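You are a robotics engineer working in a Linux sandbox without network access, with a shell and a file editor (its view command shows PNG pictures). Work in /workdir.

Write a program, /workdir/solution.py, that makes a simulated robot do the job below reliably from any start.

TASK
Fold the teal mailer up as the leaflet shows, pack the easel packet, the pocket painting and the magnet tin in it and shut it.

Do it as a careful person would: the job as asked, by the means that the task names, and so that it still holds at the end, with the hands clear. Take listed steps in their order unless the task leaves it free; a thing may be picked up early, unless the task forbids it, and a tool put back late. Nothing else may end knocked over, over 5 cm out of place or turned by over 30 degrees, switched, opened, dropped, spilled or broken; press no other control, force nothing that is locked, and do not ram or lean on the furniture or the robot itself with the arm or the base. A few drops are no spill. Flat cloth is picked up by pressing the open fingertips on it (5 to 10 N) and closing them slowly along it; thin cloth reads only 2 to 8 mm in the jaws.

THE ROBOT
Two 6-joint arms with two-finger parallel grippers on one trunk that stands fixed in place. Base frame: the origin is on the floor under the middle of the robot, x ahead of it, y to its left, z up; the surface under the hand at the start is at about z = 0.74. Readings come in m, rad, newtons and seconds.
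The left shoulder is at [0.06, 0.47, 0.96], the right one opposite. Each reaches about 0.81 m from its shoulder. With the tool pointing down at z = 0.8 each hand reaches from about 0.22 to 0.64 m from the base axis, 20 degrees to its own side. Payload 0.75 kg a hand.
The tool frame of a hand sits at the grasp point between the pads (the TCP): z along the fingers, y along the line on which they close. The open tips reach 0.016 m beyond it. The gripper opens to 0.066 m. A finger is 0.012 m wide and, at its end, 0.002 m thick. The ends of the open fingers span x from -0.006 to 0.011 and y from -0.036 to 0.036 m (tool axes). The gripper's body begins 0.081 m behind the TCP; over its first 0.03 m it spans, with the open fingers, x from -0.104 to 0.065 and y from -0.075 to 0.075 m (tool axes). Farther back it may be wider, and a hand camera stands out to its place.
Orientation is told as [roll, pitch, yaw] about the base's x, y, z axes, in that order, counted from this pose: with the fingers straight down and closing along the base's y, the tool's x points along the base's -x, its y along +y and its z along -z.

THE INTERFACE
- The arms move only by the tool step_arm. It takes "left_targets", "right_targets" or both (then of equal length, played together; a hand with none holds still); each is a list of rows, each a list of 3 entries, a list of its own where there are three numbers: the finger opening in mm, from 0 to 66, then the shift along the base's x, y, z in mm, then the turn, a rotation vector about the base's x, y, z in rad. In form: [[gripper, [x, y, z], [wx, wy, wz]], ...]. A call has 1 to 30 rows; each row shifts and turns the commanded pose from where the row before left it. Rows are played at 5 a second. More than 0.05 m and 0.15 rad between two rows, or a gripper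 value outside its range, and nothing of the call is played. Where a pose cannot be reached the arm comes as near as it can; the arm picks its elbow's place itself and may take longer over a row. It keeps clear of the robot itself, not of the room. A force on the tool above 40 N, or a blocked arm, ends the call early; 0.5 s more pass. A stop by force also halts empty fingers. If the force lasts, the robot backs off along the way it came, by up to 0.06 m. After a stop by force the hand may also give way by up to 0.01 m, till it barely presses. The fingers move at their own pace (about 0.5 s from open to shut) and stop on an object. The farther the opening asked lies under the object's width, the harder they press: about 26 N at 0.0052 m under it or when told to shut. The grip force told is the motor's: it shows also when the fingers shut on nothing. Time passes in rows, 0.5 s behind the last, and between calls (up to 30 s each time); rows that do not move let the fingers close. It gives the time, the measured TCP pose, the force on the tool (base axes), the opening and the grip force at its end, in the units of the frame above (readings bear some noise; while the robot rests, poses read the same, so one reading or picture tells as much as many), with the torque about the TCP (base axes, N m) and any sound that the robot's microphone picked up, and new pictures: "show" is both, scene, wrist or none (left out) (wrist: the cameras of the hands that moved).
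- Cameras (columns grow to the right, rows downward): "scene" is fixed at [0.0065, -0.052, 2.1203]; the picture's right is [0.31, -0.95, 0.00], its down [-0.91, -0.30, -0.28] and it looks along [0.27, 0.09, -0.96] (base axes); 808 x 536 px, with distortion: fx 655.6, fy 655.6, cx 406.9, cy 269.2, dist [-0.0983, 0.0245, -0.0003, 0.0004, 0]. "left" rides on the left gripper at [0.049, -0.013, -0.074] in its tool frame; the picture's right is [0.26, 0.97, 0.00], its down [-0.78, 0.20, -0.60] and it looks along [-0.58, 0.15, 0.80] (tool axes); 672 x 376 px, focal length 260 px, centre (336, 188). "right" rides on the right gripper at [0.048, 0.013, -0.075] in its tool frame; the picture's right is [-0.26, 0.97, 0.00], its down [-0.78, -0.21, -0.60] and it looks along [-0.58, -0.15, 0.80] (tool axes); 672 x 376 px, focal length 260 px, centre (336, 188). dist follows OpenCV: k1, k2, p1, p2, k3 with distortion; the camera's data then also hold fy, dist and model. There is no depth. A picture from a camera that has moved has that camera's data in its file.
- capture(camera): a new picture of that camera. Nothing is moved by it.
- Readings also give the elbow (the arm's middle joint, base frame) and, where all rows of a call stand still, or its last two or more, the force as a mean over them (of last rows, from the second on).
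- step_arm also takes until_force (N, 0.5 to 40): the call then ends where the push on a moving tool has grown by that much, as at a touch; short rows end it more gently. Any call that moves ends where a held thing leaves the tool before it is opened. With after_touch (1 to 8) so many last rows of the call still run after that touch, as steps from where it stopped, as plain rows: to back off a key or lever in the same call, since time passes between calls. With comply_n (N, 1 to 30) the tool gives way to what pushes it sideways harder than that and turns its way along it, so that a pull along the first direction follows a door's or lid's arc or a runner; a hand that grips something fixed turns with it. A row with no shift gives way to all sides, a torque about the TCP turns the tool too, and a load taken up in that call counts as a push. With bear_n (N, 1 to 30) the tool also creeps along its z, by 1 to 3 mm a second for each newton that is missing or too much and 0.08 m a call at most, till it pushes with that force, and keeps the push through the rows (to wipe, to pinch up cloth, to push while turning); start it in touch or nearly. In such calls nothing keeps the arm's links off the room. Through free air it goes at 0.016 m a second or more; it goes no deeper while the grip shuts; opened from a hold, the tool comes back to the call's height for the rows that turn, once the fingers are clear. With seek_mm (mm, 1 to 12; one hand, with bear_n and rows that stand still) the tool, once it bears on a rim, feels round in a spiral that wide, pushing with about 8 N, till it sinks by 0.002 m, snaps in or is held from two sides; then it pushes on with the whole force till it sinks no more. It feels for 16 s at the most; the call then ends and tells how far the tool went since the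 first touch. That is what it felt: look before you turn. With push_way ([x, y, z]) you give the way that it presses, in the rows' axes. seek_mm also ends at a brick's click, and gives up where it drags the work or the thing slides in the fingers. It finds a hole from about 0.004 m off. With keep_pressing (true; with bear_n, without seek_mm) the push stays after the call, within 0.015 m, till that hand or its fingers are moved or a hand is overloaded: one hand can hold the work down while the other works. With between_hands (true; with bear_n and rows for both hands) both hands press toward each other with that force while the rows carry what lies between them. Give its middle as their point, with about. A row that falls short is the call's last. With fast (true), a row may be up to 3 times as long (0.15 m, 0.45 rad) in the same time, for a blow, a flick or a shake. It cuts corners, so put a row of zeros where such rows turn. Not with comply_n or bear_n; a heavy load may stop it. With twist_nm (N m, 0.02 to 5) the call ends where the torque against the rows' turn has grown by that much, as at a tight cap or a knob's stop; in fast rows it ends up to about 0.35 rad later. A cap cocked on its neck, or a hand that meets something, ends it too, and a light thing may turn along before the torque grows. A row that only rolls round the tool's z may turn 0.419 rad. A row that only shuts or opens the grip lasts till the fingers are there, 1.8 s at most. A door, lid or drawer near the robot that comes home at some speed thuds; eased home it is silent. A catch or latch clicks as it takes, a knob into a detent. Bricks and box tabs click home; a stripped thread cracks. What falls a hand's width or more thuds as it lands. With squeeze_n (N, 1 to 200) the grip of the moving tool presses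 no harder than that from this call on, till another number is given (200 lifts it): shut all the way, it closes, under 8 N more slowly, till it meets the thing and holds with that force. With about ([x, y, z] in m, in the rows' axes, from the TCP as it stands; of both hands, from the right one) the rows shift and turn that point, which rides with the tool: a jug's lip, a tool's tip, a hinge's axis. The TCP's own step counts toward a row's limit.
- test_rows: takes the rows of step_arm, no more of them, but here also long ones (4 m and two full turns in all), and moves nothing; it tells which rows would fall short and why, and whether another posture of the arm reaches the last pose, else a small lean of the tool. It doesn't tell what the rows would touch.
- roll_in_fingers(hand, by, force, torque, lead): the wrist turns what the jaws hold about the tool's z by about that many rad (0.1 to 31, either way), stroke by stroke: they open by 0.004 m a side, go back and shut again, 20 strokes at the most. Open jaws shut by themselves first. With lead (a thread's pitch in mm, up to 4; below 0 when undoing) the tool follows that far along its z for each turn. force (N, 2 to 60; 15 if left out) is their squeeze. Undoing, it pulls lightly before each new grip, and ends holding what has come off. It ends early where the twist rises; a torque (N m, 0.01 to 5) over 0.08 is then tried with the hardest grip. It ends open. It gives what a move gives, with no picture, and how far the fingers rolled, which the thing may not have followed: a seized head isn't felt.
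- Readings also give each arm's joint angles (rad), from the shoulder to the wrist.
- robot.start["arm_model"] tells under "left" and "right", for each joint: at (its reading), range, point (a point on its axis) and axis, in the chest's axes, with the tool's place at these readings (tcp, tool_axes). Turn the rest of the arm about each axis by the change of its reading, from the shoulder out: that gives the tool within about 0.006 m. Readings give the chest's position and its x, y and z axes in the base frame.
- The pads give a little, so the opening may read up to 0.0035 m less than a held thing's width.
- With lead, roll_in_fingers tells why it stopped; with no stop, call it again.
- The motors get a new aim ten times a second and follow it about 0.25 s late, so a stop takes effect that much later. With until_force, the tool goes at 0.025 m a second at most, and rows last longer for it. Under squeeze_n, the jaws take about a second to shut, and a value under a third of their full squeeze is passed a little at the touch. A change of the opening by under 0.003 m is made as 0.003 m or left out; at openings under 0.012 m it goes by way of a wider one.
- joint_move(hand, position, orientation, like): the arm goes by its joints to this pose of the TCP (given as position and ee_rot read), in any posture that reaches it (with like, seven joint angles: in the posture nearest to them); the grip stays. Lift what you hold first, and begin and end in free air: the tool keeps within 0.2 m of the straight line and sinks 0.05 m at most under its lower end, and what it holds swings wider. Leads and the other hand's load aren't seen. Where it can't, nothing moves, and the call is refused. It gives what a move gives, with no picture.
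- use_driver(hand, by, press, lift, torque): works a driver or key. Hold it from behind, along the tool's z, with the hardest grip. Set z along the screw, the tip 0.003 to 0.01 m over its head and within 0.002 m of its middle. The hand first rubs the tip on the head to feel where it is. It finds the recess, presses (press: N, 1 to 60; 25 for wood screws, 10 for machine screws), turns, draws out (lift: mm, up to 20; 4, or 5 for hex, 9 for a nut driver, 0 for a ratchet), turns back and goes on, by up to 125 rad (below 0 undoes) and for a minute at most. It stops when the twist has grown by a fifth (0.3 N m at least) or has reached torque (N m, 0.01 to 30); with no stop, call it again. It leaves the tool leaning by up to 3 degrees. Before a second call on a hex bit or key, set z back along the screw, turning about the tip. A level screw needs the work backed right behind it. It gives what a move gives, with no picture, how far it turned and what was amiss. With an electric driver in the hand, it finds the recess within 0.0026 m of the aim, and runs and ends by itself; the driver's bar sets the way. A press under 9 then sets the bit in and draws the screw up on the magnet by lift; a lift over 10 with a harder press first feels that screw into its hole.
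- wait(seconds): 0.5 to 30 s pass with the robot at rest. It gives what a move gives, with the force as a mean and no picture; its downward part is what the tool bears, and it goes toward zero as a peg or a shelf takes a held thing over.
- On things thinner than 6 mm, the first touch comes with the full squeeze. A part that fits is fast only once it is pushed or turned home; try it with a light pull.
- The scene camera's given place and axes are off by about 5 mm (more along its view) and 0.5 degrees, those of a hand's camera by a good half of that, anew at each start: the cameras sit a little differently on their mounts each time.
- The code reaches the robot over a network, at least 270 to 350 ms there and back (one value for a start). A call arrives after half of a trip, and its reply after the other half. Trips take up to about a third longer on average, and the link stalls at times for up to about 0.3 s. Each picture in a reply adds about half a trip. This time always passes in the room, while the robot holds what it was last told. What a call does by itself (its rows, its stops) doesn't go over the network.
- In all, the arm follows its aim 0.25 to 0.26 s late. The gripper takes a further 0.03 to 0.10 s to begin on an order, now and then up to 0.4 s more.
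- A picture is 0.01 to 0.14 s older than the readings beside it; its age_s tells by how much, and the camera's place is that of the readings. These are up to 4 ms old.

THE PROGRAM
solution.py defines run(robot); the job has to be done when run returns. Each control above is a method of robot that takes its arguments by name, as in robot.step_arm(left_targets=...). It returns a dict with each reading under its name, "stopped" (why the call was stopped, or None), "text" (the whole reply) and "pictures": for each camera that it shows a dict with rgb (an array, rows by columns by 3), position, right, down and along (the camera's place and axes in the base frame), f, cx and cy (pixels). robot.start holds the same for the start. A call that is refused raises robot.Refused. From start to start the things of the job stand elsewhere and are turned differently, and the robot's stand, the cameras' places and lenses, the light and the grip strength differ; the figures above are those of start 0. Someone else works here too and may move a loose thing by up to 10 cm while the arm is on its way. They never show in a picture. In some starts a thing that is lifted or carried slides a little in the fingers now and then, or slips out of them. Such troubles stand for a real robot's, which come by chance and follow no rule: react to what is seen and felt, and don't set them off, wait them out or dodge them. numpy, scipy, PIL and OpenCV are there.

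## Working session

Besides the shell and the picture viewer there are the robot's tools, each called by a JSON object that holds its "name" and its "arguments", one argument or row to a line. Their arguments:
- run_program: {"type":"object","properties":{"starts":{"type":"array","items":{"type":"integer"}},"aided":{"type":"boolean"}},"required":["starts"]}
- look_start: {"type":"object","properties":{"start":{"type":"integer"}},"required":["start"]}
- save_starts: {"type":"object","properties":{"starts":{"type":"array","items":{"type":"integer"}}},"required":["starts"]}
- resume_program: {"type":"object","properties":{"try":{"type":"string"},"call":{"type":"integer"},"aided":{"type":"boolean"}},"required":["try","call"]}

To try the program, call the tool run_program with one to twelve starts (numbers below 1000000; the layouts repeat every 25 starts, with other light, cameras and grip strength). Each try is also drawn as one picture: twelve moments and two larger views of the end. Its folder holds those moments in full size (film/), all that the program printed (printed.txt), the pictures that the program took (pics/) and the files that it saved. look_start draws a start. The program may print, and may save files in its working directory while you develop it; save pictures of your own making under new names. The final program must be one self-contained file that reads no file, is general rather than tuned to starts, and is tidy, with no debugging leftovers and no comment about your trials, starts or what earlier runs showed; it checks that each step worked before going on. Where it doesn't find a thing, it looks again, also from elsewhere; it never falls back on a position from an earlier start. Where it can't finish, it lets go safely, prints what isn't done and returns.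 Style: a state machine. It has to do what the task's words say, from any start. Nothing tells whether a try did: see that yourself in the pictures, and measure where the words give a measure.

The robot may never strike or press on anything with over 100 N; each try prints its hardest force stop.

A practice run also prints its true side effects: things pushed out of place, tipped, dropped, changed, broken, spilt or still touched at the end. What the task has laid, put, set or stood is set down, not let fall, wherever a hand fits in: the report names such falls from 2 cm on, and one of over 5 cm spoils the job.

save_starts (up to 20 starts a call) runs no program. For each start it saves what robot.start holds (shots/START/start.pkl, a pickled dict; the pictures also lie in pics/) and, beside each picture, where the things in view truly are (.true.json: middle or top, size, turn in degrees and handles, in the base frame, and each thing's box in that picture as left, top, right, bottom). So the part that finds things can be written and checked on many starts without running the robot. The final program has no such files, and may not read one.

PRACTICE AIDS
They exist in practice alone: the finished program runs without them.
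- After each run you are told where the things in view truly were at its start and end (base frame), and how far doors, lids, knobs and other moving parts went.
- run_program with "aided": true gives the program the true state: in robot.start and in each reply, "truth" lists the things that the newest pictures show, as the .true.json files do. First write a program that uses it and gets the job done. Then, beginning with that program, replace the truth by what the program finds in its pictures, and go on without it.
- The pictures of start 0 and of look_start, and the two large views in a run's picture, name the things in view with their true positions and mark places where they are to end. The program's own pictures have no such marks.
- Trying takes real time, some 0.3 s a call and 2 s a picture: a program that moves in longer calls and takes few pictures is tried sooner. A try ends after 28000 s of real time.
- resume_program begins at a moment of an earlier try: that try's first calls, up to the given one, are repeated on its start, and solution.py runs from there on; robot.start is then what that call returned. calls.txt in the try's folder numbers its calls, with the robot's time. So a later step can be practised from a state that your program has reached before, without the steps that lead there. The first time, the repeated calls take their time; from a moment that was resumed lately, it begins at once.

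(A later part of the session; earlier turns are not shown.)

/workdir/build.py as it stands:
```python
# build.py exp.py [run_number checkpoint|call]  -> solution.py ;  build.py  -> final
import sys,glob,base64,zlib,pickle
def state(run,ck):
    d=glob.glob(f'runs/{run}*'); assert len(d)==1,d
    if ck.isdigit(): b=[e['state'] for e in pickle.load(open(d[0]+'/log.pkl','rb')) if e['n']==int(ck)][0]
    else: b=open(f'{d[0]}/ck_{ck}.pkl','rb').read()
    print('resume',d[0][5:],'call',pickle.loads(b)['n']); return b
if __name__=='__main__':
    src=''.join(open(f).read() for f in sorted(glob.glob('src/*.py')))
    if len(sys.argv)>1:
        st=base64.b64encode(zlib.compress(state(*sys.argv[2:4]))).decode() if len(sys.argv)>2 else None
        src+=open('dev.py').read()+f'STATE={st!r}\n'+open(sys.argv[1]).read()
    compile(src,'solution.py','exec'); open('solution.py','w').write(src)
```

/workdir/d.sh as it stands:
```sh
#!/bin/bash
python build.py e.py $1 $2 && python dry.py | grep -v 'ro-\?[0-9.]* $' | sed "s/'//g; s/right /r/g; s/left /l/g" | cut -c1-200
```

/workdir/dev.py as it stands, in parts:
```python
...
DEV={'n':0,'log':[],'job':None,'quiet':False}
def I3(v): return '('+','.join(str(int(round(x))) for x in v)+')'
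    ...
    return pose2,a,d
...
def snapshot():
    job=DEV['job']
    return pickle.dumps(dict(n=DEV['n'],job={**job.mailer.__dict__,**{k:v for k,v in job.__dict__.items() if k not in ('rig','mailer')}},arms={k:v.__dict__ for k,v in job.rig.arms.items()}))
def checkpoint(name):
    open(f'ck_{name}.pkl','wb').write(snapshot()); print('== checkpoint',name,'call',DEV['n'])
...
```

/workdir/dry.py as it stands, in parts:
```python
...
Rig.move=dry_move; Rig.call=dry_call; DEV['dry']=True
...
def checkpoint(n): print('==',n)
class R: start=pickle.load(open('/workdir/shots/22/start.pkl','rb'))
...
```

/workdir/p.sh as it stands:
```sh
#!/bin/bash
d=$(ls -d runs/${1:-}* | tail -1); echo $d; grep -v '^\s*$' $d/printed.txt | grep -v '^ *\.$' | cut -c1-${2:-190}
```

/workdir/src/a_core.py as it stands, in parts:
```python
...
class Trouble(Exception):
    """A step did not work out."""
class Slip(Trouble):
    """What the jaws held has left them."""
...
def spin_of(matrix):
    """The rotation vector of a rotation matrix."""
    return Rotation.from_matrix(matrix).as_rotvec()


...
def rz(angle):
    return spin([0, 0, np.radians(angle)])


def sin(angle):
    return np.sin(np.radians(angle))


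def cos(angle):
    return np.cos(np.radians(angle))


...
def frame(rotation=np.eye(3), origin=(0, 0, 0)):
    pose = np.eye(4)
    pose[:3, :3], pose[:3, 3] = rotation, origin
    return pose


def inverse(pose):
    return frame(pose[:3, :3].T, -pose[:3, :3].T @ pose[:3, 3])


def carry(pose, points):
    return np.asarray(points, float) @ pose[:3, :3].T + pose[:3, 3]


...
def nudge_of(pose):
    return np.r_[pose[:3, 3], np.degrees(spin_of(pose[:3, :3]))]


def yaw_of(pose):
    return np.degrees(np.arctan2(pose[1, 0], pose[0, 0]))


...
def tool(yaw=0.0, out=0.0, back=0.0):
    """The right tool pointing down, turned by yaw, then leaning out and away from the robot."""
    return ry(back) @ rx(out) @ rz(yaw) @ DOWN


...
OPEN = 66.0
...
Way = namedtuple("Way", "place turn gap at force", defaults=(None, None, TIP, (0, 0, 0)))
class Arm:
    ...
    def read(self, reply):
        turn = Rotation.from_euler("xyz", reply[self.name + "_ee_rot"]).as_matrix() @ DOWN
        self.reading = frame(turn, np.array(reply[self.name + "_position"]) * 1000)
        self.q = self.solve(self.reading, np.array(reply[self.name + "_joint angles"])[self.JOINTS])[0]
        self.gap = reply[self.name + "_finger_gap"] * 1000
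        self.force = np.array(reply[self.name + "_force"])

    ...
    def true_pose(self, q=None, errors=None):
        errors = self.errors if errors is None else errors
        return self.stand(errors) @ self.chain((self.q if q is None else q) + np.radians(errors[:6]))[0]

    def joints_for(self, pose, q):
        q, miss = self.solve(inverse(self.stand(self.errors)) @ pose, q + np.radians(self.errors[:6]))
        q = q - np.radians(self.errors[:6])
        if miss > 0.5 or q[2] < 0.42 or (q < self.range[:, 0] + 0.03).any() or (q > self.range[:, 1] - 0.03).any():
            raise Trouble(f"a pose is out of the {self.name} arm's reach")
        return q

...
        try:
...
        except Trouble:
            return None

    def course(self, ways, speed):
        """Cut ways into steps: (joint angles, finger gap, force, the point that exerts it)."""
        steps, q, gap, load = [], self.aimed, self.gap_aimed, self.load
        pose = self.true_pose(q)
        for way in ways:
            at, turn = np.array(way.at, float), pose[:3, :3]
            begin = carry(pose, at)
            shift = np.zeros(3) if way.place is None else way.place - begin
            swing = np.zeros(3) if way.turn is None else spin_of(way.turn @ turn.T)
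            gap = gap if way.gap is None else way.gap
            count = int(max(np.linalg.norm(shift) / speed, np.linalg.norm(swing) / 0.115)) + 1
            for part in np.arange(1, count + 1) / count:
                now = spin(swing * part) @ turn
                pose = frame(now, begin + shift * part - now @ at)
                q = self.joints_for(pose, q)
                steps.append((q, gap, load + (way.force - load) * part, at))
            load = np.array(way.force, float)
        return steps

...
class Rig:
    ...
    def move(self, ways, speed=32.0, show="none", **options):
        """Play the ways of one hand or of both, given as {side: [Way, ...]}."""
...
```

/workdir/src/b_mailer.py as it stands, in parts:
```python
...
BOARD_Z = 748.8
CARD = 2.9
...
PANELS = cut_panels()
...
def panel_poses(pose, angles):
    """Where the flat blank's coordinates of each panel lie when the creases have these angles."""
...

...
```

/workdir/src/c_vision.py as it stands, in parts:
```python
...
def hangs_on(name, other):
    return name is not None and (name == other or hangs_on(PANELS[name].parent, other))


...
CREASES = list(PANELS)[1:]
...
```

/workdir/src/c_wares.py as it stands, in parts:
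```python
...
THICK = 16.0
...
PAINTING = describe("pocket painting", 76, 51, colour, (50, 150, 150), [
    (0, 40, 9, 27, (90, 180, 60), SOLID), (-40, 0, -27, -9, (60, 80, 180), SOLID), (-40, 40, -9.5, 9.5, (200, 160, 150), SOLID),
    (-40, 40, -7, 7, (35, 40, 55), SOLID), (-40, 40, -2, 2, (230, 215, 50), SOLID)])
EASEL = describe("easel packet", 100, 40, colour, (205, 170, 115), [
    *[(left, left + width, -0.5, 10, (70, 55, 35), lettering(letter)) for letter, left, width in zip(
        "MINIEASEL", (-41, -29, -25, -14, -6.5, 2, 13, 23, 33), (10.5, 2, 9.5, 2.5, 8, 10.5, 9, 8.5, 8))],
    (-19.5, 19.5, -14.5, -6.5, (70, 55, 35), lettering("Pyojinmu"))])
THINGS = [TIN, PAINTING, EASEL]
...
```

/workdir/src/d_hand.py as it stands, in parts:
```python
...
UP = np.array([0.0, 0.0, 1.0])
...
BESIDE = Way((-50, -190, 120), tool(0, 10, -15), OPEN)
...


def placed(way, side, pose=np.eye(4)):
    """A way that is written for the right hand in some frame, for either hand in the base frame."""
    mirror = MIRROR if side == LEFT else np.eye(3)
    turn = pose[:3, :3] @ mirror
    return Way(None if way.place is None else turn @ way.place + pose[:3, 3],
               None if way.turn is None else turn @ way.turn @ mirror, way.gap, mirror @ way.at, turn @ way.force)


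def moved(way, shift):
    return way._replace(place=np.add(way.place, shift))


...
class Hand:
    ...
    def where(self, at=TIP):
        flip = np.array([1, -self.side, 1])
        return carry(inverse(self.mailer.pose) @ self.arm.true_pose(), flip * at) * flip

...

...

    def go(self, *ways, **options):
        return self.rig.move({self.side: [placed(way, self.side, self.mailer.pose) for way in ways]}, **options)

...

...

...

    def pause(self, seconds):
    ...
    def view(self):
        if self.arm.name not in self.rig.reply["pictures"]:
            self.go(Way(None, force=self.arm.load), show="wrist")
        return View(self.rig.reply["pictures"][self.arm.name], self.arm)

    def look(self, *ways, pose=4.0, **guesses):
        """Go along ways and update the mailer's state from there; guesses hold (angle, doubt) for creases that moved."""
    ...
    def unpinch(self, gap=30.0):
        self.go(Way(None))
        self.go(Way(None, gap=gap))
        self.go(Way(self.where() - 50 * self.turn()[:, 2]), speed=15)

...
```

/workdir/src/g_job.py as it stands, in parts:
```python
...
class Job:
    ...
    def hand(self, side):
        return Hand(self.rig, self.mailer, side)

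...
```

```bash
cd /workdir
python - <<'EOF'
s=open('src/d_hand.py').read()
s=s.replace('''    def go(self, *ways, **options):
        return self.rig.move({self.side: [placed(way, self.side, self.mailer.pose) for way in ways]}, **options)
''','''    def local(self, pose):
        """The place and the yaw of a pose in the base frame, as the right hand would see them in the mailer's frame."""
        pose = inverse(self.mailer.pose) @ pose
        return pose[:3, 3] * [1, -self.side, 1], -self.side * yaw_of(pose)

    def go(self, *ways, **options):
        return self.rig.move({self.side: [placed(way, self.side, self.mailer.pose) for way in ways]}, **options)

    def via(self, way):
        """Ways that lead to a way through the middle of the wrist's range where the tool has far to turn."""
        if np.linalg.norm(spin_of(way.turn @ self.turn().T)) < 1.2:
            return [way]
        return [Way((self.where(way.at) + way.place) / 2, tool(40), way.gap, way.at), way]

    def ease(self, way):
        """How far the arm keeps from its limits at a way, in rad; below zero where it cannot get there."""
        way = placed(way, self.side, self.mailer.pose)
        q = self.arm.posture(frame(way.turn, way.place - way.turn @ way.at))
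        return -1.0 if q is None else min(q[2] - 0.45, q[4] - 0.25, 3.0 - abs(q[5]))

    def room(self, way):
        """How far the hand's body keeps from the mailer at a way."""
        way = placed(way, self.side)
        return min(panel_distance(carry(inverse(pose), (BODY - way.at) @ way.turn.T + way.place), PANELS[name])
                   for name, pose in panel_poses(np.eye(4), self.mailer.angles).items())
''').replace('''

def placed''','''BODY = np.concatenate([np.stack(np.meshgrid(*[np.linspace(a, b, (b - a) // 14 + 2) for a, b in box]), -1).reshape(-1, 3) for box in (
    ((-15, 15), (-48, 48), (-30, -10)), ((-28, 28), (-58, 58), (-72, -30)), ((-28, 28), (-75, 75), (-98, -72)),
    ((-115, -60), (-24, 24), (-138, -92)), ((40, 65), (-31, 31), (-95, -70)))])


def placed''',1)
open('src/d_hand.py','w').write(s)
s=open('src/a_core.py').read()
s=s.replace('''    def course(self''','''    def posture(self, pose):
        """The joint angles for a pose with the tool roughly down, or None."""
        reach = pose[:3, 3] - self.points[1]
        heading = np.arctan2(reach[1], reach[0])
        roll = (heading - np.arctan2(-pose[1, 0], -pose[0, 0]) + np.pi) % (2 * np.pi) - np.pi
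        try:
            return self.joints_for(pose, np.array([heading, 0.3, 1.5, 0.0, 1.3, roll]))
        except Trouble:
            return None

    def course(self''')
open('src/a_core.py','w').write(s)
s=open('src/b_mailer.py').read()
s+='''

def panel_distance(points, panel):
    """How near the nearest of some points, given in the flat blank's coordinates, comes to a panel's bounds."""
    return np.linalg.norm(points - np.clip(points, [*panel.outline.min(0), 0], [*panel.outline.max(0), CARD]), axis=1).min()
'''
open('src/b_mailer.py','w').write(s)
EOF
cat > src/f_pack.py <<'EOF'


# ----------------------------------------------------------------- packing

SURE = 0.69
LOOKOUTS = [(280, -300, 225, 0), (430, -300, 225, 0), (350, -430, 190, -30), (400, -190, 200, 30), (500, -380, 190, 0),
            (330, -300, 200, 170), (260, -170, 200, 60)]


def scan(hand, things):
    """Look over the hand's side of the board; gives the likeliest pose of each thing's top."""
    best = dict.fromkeys([thing.name for thing in things], (0.5, None))
    for x, y, z, yaw in LOOKOUTS:
        place, straight = hand.local(frame(origin=(x, -hand.side * y, BOARD_Z + z)))
        hand.go(*hand.via(Way(place, tool(yaw + straight), OPEN)), speed=45, show="wrist")
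        for thing in things:
            if best[thing.name][0] < SURE:
                found = find_thing(thing, hand.view(), frame(origin=(420, 290 * hand.side, BOARD_Z + THICK)), 300)
                best[thing.name] = max(best[thing.name], found, key=lambda pair: pair[0])
        if min(score for score, _ in best.values()) >= SURE:
            break
    return {name: pose for name, (_, pose) in best.items()}


def outline_of(thing, pose):
    """Points round a thing, seen from above."""
    turns = np.arange(0, 360, 15)
    ring = np.c_[cos(turns), sin(turns), 0 * turns]
    ring = ring if thing is TIN else ring / abs(ring).max(1, keepdims=True)
    return carry(pose, ring * [thing.length / 2, thing.width / 2, 0])[:, :2]


def grasp_for(hand, thing, pose, leans, others):
    """The best way to take a thing by its width, with the tool leaning along its length."""
    def merit(way):
        base = placed(way, hand.side, hand.mailer.pose)
        tips = base.place[:2] + np.outer([-38, 38], base.turn[:2, 1])
        apart = np.linalg.norm(tips[:, None] - others, axis=2).min(initial=20)
        swing = np.linalg.norm(spin_of(way.turn @ hand.turn().T))
        return min(hand.ease(way) / 0.25, (hand.room(way) - 3) / 15, (apart - 3) / 15, 1.0) - 0.03 * swing

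    place, yaw = hand.local(pose)
    way = max((Way(place - (THICK - 2.5) * UP, rz(yaw + turn) @ tool(0, 0, lean), OPEN)
               for turn in range(0, 360, 20 if thing is TIN else 180) for lean in leans), key=merit)
    if hand.ease(way) < 0:
        raise Trouble(f"the {thing.name} is out of reach")
    return way


def pick(hand, thing, pose, leans, others):
    """Take a thing up; gives the way at which it was taken and its top's pose in the tool's frame."""
    for reach in (110, 50, 50, 50):
        hand.go(*hand.via(moved(grasp_for(hand, thing, pose, leans, others), 70 * UP)), show="wrist")
        score, seen = find_thing(thing, hand.view(), frame(origin=pose[:3, 3]), reach)
        if score < SURE - 0.05:
            raise Trouble(f"the {thing.name} is not where it was seen")
        seen = frame(pose[:3, :3], seen[:3, 3]) if thing is TIN else seen
        change, pose = np.linalg.norm(nudge_of(inverse(pose) @ seen)), seen
        if change < 12:
            break
    way = grasp_for(hand, thing, pose, leans, others)
    hand.go(*hand.via(moved(way, 40 * UP)), moved(way, 20 * UP), moved(way, 10 * UP), way)
    hand.go(way._replace(gap=0), *[Way(None)] * 4, squeeze_n=14)
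    held = inverse(hand.arm.true_pose()) @ pose
    held[1, 3] = 0
    hand.go(moved(way, 26 * UP)._replace(gap=0), speed=10, show="wrist")
    return way, in_hand(hand, thing, held)


def in_hand(hand, thing, held):
    """Check that a thing is still in the jaws, and see where."""
    if abs(hand.arm.gap - thing.width + 1) > 5:
        raise Slip(f"the {thing.name} is not in the jaws")
    score, seen = find_thing(thing, hand.view(), hand.arm.true_pose() @ held, 30)
    return inverse(hand.arm.true_pose()) @ seen if score > SURE - 0.05 else held


def set_down(hand, thing, held, place, turn):
    """Lower a held thing till the middle of its underside is at a place, and let go."""
    way = Way(place, turn, 0, carry(held, -THICK * UP) * [1, -hand.side, 1])
    height = hand.where(way.at)[2] - place[2]
    hand.go(moved(way, height * UP), moved(way, 12 * UP), moved(way, 5 * UP), moved(way, -UP), speed=14)
    hand.go(Way(None, gap=min(OPEN, thing.width + 13)), squeeze_n=200)
    hand.go(Way(hand.where() + max(height, 45) * UP), speed=14)


def pack(hand, thing, pose, level, others):
    """Lay a thing in the middle of the mailer, on top of what is there up to a level."""
    crosswise = thing.length > 85
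    turn = tool(-90, 0, -17) if crosswise else tool(180, 0, -13)
    _, held = pick(hand, thing, pose, [0 if crosswise else 13], others)
    x, y, z = hand.where()
    hand.go(Way((x, min(y, -265), z)))
    hand.go(*hand.via(Way((-40, -265, z), turn)))
    hand.go(Way((-25, -170, 92)), Way((-25, -25, 92)), Way((0, 0, 92)), show="wrist")
    held = in_hand(hand, thing, held)
    set_down(hand, thing, held, np.array([5, 0, level + (5.5 if crosswise else 0)]), turn)
    hand.go(Way((-15, 0, 100), gap=OPEN), show="wrist")
    score, seen = find_thing(thing, hand.view(), hand.mailer.pose @ frame(origin=(0, 0, level + THICK)), 60)
    print(thing.name, score, hand.local(seen))
    hand.go(Way((-35, -60, 105)), Way((-50, -190, 120)))
    hand.look(*hand.via(BESIDE))
EOF
python - <<'EOF'
s=open('dev.py').read()
s=s.replace("def snapshot","""_find=find_thing
def find_thing(thing,view,plane,reach):
    if DEV.get('dry'): return 0.9,(plane if reach<200 else DEV['things'][thing.name])
    sc,P=_find(thing,view,plane,reach); t=[t for t in DEV['job'].rig.reply.get('truth',[]) if t['name']==thing.name]
    print(f"   find {thing.name[:6]} {sc:.2f}",I3(P[:3,3]-[0,0,BOARD_Z+8]),f"y{yaw_of(P):.0f}",*[f"[{I3(np.array(k['centre'])*1000-[0,0,BOARD_Z])} y{k['yaw']:.0f} t{k['tilt']}]" for k in t]); return sc,P
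def snapshot""",1)
open('dev.py','w').write(s)
s=open('dry.py').read()
s=s.replace("BODY","BODY_").replace("def checkpoint","def in_hand(h,t,held): return held\ndef checkpoint")
open('dry.py','w').write(s)
EOF
cat > e.py <<'EOF'
def experiment(job,L,R):
    DEV['things']={t.name:frame(rz(0),(x,y,BOARD_Z+16)) for t,x,y in ((TIN,556,252),(PAINTING,419,272),(EASEL,390,-380))}
    job.mailer.locked={c for c in CREASES if not hangs_on(c,'lid')}; job.mailer.angles.update(dict.fromkeys(job.mailer.locked,89.7))
    L.go(BESIDE); R.unpinch(36); R.look(BESIDE)
    P={**scan(L,THINGS[:2]),**scan(R,THINGS[2:])}
    for i,(h,t) in enumerate(zip((L,L,R),THINGS)):
        pack(h,t,P[t.name],CARD+THICK*i,np.zeros((0,2)))
    checkpoint('packed')
EOF
./d.sh 045 210
```

```text
resume 045_start22 call 210
212 unpinch r[-10. -85.  53.] ro2.2 {fing/rfront ear: 1, fing/router: 0, fing/rtop: 0, fing/rinner: 0}
223 pack l[-40. 265.  28.] ro-2.0 {d405/lwing: 3}
225 pack l[5. 0. 4.] ro-1.9 {cam/flap: 7, cam/lid: 7}
226 pack l[5. 0. 4.] ro-1.9 {cam/lid: 7}
227 pack l[ 5.  0. 91.] ro-2.0 {cam/lid: 7, cam/flap: 7}
magnet tin 0.9 (array([ 0. , -0. , 18.9]), np.float64(5.408816079053068e-16))
238 pack l[ 5.  0. 20.] ro-1.9 {cam/flap: 7, cam/lid: 7}
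239 pack l[ 5.  0. 20.] ro-1.9 {cam/lid: 7}
240 pack l[ 5.  0. 91.] ro-2.0 {cam/lid: 7, cam/flap: 7}
pocket painting 0.9 (array([ 0. , -0. , 34.9]), np.float64(5.408816079053068e-16))
250 pack r[-0. -0. 92.] ro2.7 {rail/flap: 7}
251 pack r[ 4.  0. 42.] ro2.8 {rail/flap: 3, rail/lid: 3}
252 pack r[ 4.  0. 42.] ro2.8 {fing/front: 2, rail/lid: 3}
253 pack r[ 4. -0. 91.] ro2.7 {rail/lid: 3, rail/flap: 3}
easel packet 0.9 (array([ 0. ,  0. , 50.9]), np.float64(-5.408816079053068e-16))
== packed
```

```bash
cd /workdir && sed -i 's/min(y, -265), z)))/min(y, -300), z)), Way((min(x, 0), min(y, -300), z)))/' src/f_pack.py && ./d.sh 045 210 | head -5
```

```text
resume 045_start22 call 210
212 unpinch r[-10. -85.  53.] ro2.2 {fing/rfront ear: 1, fing/router: 0, fing/rtop: 0, fing/rinner: 0}
225 pack l[5. 0. 4.] ro-1.9 {cam/flap: 7, cam/lid: 7}
226 pack l[5. 0. 4.] ro-1.9 {cam/lid: 7}
227 pack l[ 5.  0. 91.] ro-2.0 {cam/lid: 7, cam/flap: 7}
```

{"name": "resume_program", "arguments": {
  "try": "045_start22",
  "call": 210,
  "aided": true
}}

```text
start 22: the program ran to its end; ended at 631 s after 36 calls; force stops 0; side effects: none; picture: runs/049_start22/film.png
truly, at the start (base frame, m): teal mailer middle [0.333, -0.018, 0.75], turned -90.0 degrees; easel packet middle [0.39, -0.38, 0.757], turned 93.0 degrees; teal mailer inside top [0.337, -0.018, 0.752], turned -90.0 degrees; pocket painting middle [0.419, 0.272, 0.757], turned -141.0 degrees; magnet tin middle [0.556, 0.252, 0.757], turned -159.0 degrees; teal mailer right wall top middle [0.334, -0.179, 0.75], turned to -0.0 degrees (shut 90.0, open 0.0); teal mailer right outer wall middle [0.334, -0.141, 0.75], turned to 0.0 degrees (shut 90.0, open 0.0); teal mailer right inner wall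 middle [0.335, -0.216, 0.75], turned to -0.0 degrees (shut 90.0, open 0.0); teal mailer right back ear middle [0.421, -0.126, 0.75], turned to 0.0 degrees (shut 90.0, open 0.0); teal mailer right front ear middle [0.247, -0.128, 0.75], turned to -0.0 degrees (shut 90.0, open 0.0); teal mailer right lid wing middle [0.509, -0.119, 0.75], turned to 0.0 degrees (shut 90.0, open 0.0); teal mailer back wall middle [0.422, -0.017, 0.75], turned to -0.0 degrees (shut 90.0, open 0.0); packing board middle [0.413, -0.017, 0.744], turned -90.0 degrees; teal mailer left inner wall middle [0.331, 0.18, 0.75], turned to -0.0 degrees (shut 90.0, open 0.0); teal mailer left wall top middle [0.332, 0.143, 0.75], turned to -0.0 degrees (shut 90.0, open 0.0); teal mailer left outer wall middle [0.332, 0.105, 0.75], turned to 0.0 degrees (shut 90.0, open 0.0)
truly, at the end (base frame, m): teal mailer middle [0.37, -0.007, 0.75], turned -88.0 degrees; easel packet middle [0.391, -0.38, 0.757], turned 93.0 degrees; teal mailer inside top [0.374, -0.006, 0.752], turned -88.0 degrees; pocket painting middle [0.376, -0.001, 0.776], turned 2.0 degrees; magnet tin middle [0.375, -0.003, 0.76], turned 7.0 degrees; teal mailer left wall top middle [0.366, 0.079, 0.82], turned to 88.2 degrees (shut 90.0, open 0.0); teal mailer left lid wing middle [0.419, 0.098, 0.872], turned to 0.0 degrees (shut 90.0, open 0.0); teal mailer left outer wall middle [0.366, 0.082, 0.785], turned to 89.6 degrees (shut 90.0, open 0.0); teal mailer front wall middle [0.315, -0.009, 0.785], turned to 89.4 degrees (shut 90.0, open 0.0); teal mailer lid middle [0.424, -0.004, 0.872], turned to -0.3 degrees (shut 90.0, open 0.0); teal mailer tuck flap middle [0.424, -0.004, 0.955], turned to -0.0 degrees (shut 90.0, open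 0.0); teal mailer back wall middle [0.424, -0.004, 0.785], turned to 90.0 degrees (shut 90.0, open 0.0); packing board middle [0.414, -0.017, 0.744], turned -89.0 degrees; teal mailer right lid wing middle [0.428, -0.107, 0.872], turned to 0.0 degrees (shut 90.0, open 0.0); teal mailer right wall top middle [0.373, -0.092, 0.82], turned to 88.1 degrees (shut 90.0, open 0.0); teal mailer right back ear middle [0.403, -0.09, 0.784], turned to 89.5 degrees (shut 90.0, open 0.0)
truly, parts that move: teal mailer right wall top turns from 90 (shut) to 0 (open) degrees: -0 at the start, -0 to 89.1 on the way, 88.1 at the end; teal mailer right outer wall turns from 90 (shut) to 0 (open) degrees: 0 at the start, 0 to 90 on the way, 89.6 at the end; teal mailer right inner wall turns from 90 (shut) to 0 (open) degrees: -0 at the start, -0 to 91.5 on the way, 91.3 at the end; teal mailer right back ear turns from 90 (shut) to 0 (open) degrees: 0 at the start, 0 to 89.5 on the way, 89.5 at the end; teal mailer right front ear turns from 90 (shut) to 0 (open) degrees: -0 at the start, -0 to 89.5 on the way, 89.5 at the end; teal mailer right lid wing turns from 90 (shut) to 0 (open) degrees: 0 at the start, 0 to 0 on the way, 0 at the end; teal mailer back wall turns from 90 (shut) to 0 (open) degrees: -0 at the start, -0 to 90 on the way, 90 at the end; teal mailer left inner wall turns from 90 (shut) to 0 (open) degrees: -0 at the start, -0 to 91.2 on the way, 91.2 at the end
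                                                                                                                                                                                                                                                                                                                                                                                                                                                                                                                                                                                                                                                                                                                                                                                                                                                                                                                                                                                                                                                                                                                                                                                                                                                                                                                                                                                                                                                                                                                                                                                                                                                                                                                                                                                                                                                                                                                                                                                                                                                                                                                                                                                                                                                                                                                                                                                                                                                                                                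                                                                                                  .
```

```bash
cd /workdir && ./p.sh
```

```text
runs/049_start22
211 t531 l(-51,191,118) e(-1,1,-2) F(3,-3,-1) g65.7 | M(369,-6)y2 RT=89 RFe=90 RI=92 RO=90 RBe=90 F=89 B=90 LT=88  
212 t532 r(-8,-84,51) e(2,0,-2) F(0,-4,2) g8.5 | M(369,-5)y2  
213 t533 r(-7,-83,51) e(3,2,-2) F(1,0,3) g35.5 | M(369,-5)y2  
214 t535 r(-44,-85,84) e(0,-1,-2) F(1,4,-2) g35.5 | M(369,-5)y2 LFe=90  
215 t537 r(-50,-191,118) e(0,-1,-2) F(3,4,-1) g65.5 | M(369,-5)y2 LO=90 LI=91 LBe=90  
   see (371,-9)y2
216 t539 l(-76,313,226) e(1,0,1) F(0,0,-2) g65.7 | M(369,-5)y2  
   find magnet 0.98 (561,249,8) y0 [(557,252,8) y-159 t0]
   find pocket 0.87 (423,269,8) y-141 [(420,272,8) y-141 t0]
217 t543 r(-102,-285,225) e(1,2,0) F(-1,1,-2) g65.5 | M(369,-5)y2  
   find easel  0.79 (391,-385,8) y93 [(391,-380,8) y93 t0]
218 t548 l(202,251,72) e(1,1,-1) F(-9,4,0) g65.7 | M(369,-5)y2  
   find magnet 0.97 (562,249,8) y0 [(557,252,8) y-159 t0]
219 t550 l(202,251,1) e(0,2,-1) F(0,-1,2) g65.7 | M(369,-5)y2  
220 t552 l(201,251,1) e(0,2,-2) F(-4,2,4) g52.2 | M(369,-5)y2  
221 t554 l(203,250,27) e(1,1,-2) F(4,-1,-2) g52.2 | M(369,-5)y2  
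   find magnet 0.97 (561,250,34) y1 [(558,253,34) y-159 t0]
222 t557 l(-3,300,26) e(-3,0,-1) F(4,-1,-2) g52.2 | M(369,-5)y2  
223 t563 l(-40,268,27) e(-1,2,0) F(3,-3,-4) g52.2 | M(369,-5)y2  
224 t565 l(-41,268,26) e(-1,3,-1) F(2,-3,-3) g52.2 | M(369,-5)y2  
225 t568 l(-1,1,90) e(-1,1,-2) F(-4,8,0) g52.2 | M(369,-5)y2  
   find magnet 0.87 (370,-8,97) y165 [(368,-5,95) y7 t0]
226 t570 l(5,2,5) e(0,2,3) F(-3,3,8) g52.1 | M(369,-5)y2  
227 t572 l(6,2,4) e(1,2,1) F(-4,6,7) g65.7 | M(370,-7)y2  
228 t574 l(5,2,89) e(-1,0,-1) F(0,0,-2) g66.0 | M(370,-7)y2  
229 t575 l(-17,2,98) e(-2,2,-2) F(3,-6,-1) g66.0 | M(370,-7)y2  
   find magnet 0.97 (376,-8,11) y4 [(375,-5,11) y7 t0]
magnet tin 0.9669977426528931 (array([ 5.1, -0.4, 18.9]), np.float64(-1.351819223761839))
230 t578 l(-51,191,119) e(-1,1,-1) F(2,-4,-2) g66.0 | M(370,-7)y2  
231 t584 l(-50,191,120) e(0,1,0) F(5,-4,0) g66.0 | M(370,-7)y2  
   see (372,-10)y2
232 t587 l(60,278,71) e(0,1,-1) F(-4,1,0) g66.0 | M(370,-7)y2  
   find pocket 0.80 (423,269,8) y-141 [(420,272,8) y-141 t0]
233 t589 l(58,280,1) e(-2,2,-1) F(0,0,4) g65.8 | M(370,-7)y2  
234 t592 l(59,279,1) e(-2,2,-2) F(0,0,7) g50.3 | M(370,-7)y2  
235 t594 l(61,278,28) e(1,1,0) F(0,0,-2) g50.2 | M(370,-7)y2  
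   find pocket 0.73 (424,271,35) y-141 [(420,274,35) y-141 t0]
236 t596 l(-1,302,27) e(-1,2,-1) F(4,-2,-3) g50.2 | M(370,-7)y2  
237 t603 l(-38,270,27) e(-2,2,-1) F(2,-3,-2) g50.2 | M(370,-7)y2  
238 t604 l(-42,266,28) e(-2,1,0) F(2,-2,-3) g50.2 | M(370,-7)y2  
239 t607 l(-1,1,90) e(-1,1,-2) F(-4,7,0) g50.2 | M(370,-7)y2  
   find pocket 0.68 (369,-9,97) y1 [(367,-6,97) y2 t1]
240 t610 l(8,0,20) e(1,1,1) F(-1,1,6) g50.2 | M(370,-7)y2  
241 t612 l(8,2,14) e(0,2,-4) F(1,-2,1) g64.2 | M(370,-7)y2  
242 t614 l(7,1,83) e(-1,0,-2) F(-1,-1,-3) g64.2 | M(370,-7)y2  
243 t615 l(-17,1,96) e(-2,1,-4) F(4,-8,-1) g64.2 | M(370,-7)y2  
   find pocket 0.79 (376,-4,27) y2 [(376,-1,27) y2 t0]
pocket painting 0.7932753562927246 (array([ 3.9, -5.4, 34.9]), np.float64(0.2686500618877579))
244 t617 l(-48,190,120) e(2,0,0) F(2,-4,-2) g64.2 | M(370,-7)y2  
245 t624 l(-49,192,120) e(1,2,0) F(3,-2,-1) g64.2 | M(370,-7)y2  
   see (372,-10)y2
246 t631 r(7,-374,69) e(1,2,-4) F(-4,-1,1) g65.5 | M(370,-7)y2  
   find easel  0.60 (486,-392,8) y172 [(391,-380,8) y93 t0]
experiment:pack(h,t,P[t.name],CARD+THICK*i,np.zeros((0,2)))
pack:_, held = pick(hand, thing, pose, [0 if crosswise else 13], 
pick:raise Trouble(f"the {thing.name} is not where it was seen")
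Trouble('the easel packet is not where it was seen')
```

```bash
cd /workdir && ls && wc -l src/*.py dev.py build.py e.py && cat build.py d.sh p.sh
```

```text
D.pkl
LY.pkl
V.pkl
build.py
crops.pkl
d.sh
dev.py
dry.py
e.py
fit0.py
fit1.py
fit2.py
fit3.py
fit4.py
gen.py
kin.py
lib0.py
lib1.py
mont.py
off.py
old_job.py
ov.py
p.sh
pics
poses.txt
pv.py
runs
sel.py
shots
solution.py
src
start0
t.py
t2.py
t3.py
t4.py
t5.py
t6.py
t7.py
v
  275 src/a_core.py
   68 src/b_mailer.py
  306 src/c_vision.py
  107 src/c_wares.py
  154 src/d_hand.py
  172 src/e_steps.py
   66 src/f_lid.py
  102 src/f_pack.py
   33 src/g_job.py
   64 dev.py
   13 build.py
    8 e.py
 1368 total
# build.py exp.py [run_number checkpoint|call]  -> solution.py ;  build.py  -> final
import sys,glob,base64,zlib,pickle
def state(run,ck):
    d=glob.glob(f'runs/{run}*'); assert len(d)==1,d
    if ck.isdigit(): b=[e['state'] for e in pickle.load(open(d[0]+'/log.pkl','rb')) if e['n']==int(ck)][0]
    else: b=open(f'{d[0]}/ck_{ck}.pkl','rb').read()
    print('resume',d[0][5:],'call',pickle.loads(b)['n']); return b
if __name__=='__main__':
    src=''.join(open(f).read() for f in sorted(glob.glob('src/*.py')))
    if len(sys.argv)>1:
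        st=base64.b64encode(zlib.compress(state(*sys.argv[2:4]))).decode() if len(sys.argv)>2 else None
        src+=open('dev.py').read()+f'STATE={st!r}\n'+open(sys.argv[1]).read()
    compile(src,'solution.py','exec'); open('solution.py','w').write(src)
#!/bin/bash
python build.py e.py $1 $2 && python dry.py | grep -v 'ro-\?[0-9.]* $' | sed "s/'//g; s/right /r/g; s/left /l/g" | cut -c1-200
#!/bin/bash
d=$(ls -d runs/${1:-}* | tail -1); echo $d; grep -v '^\s*$' $d/printed.txt | grep -v '^ *\.$' | cut -c1-${2:-190}
```

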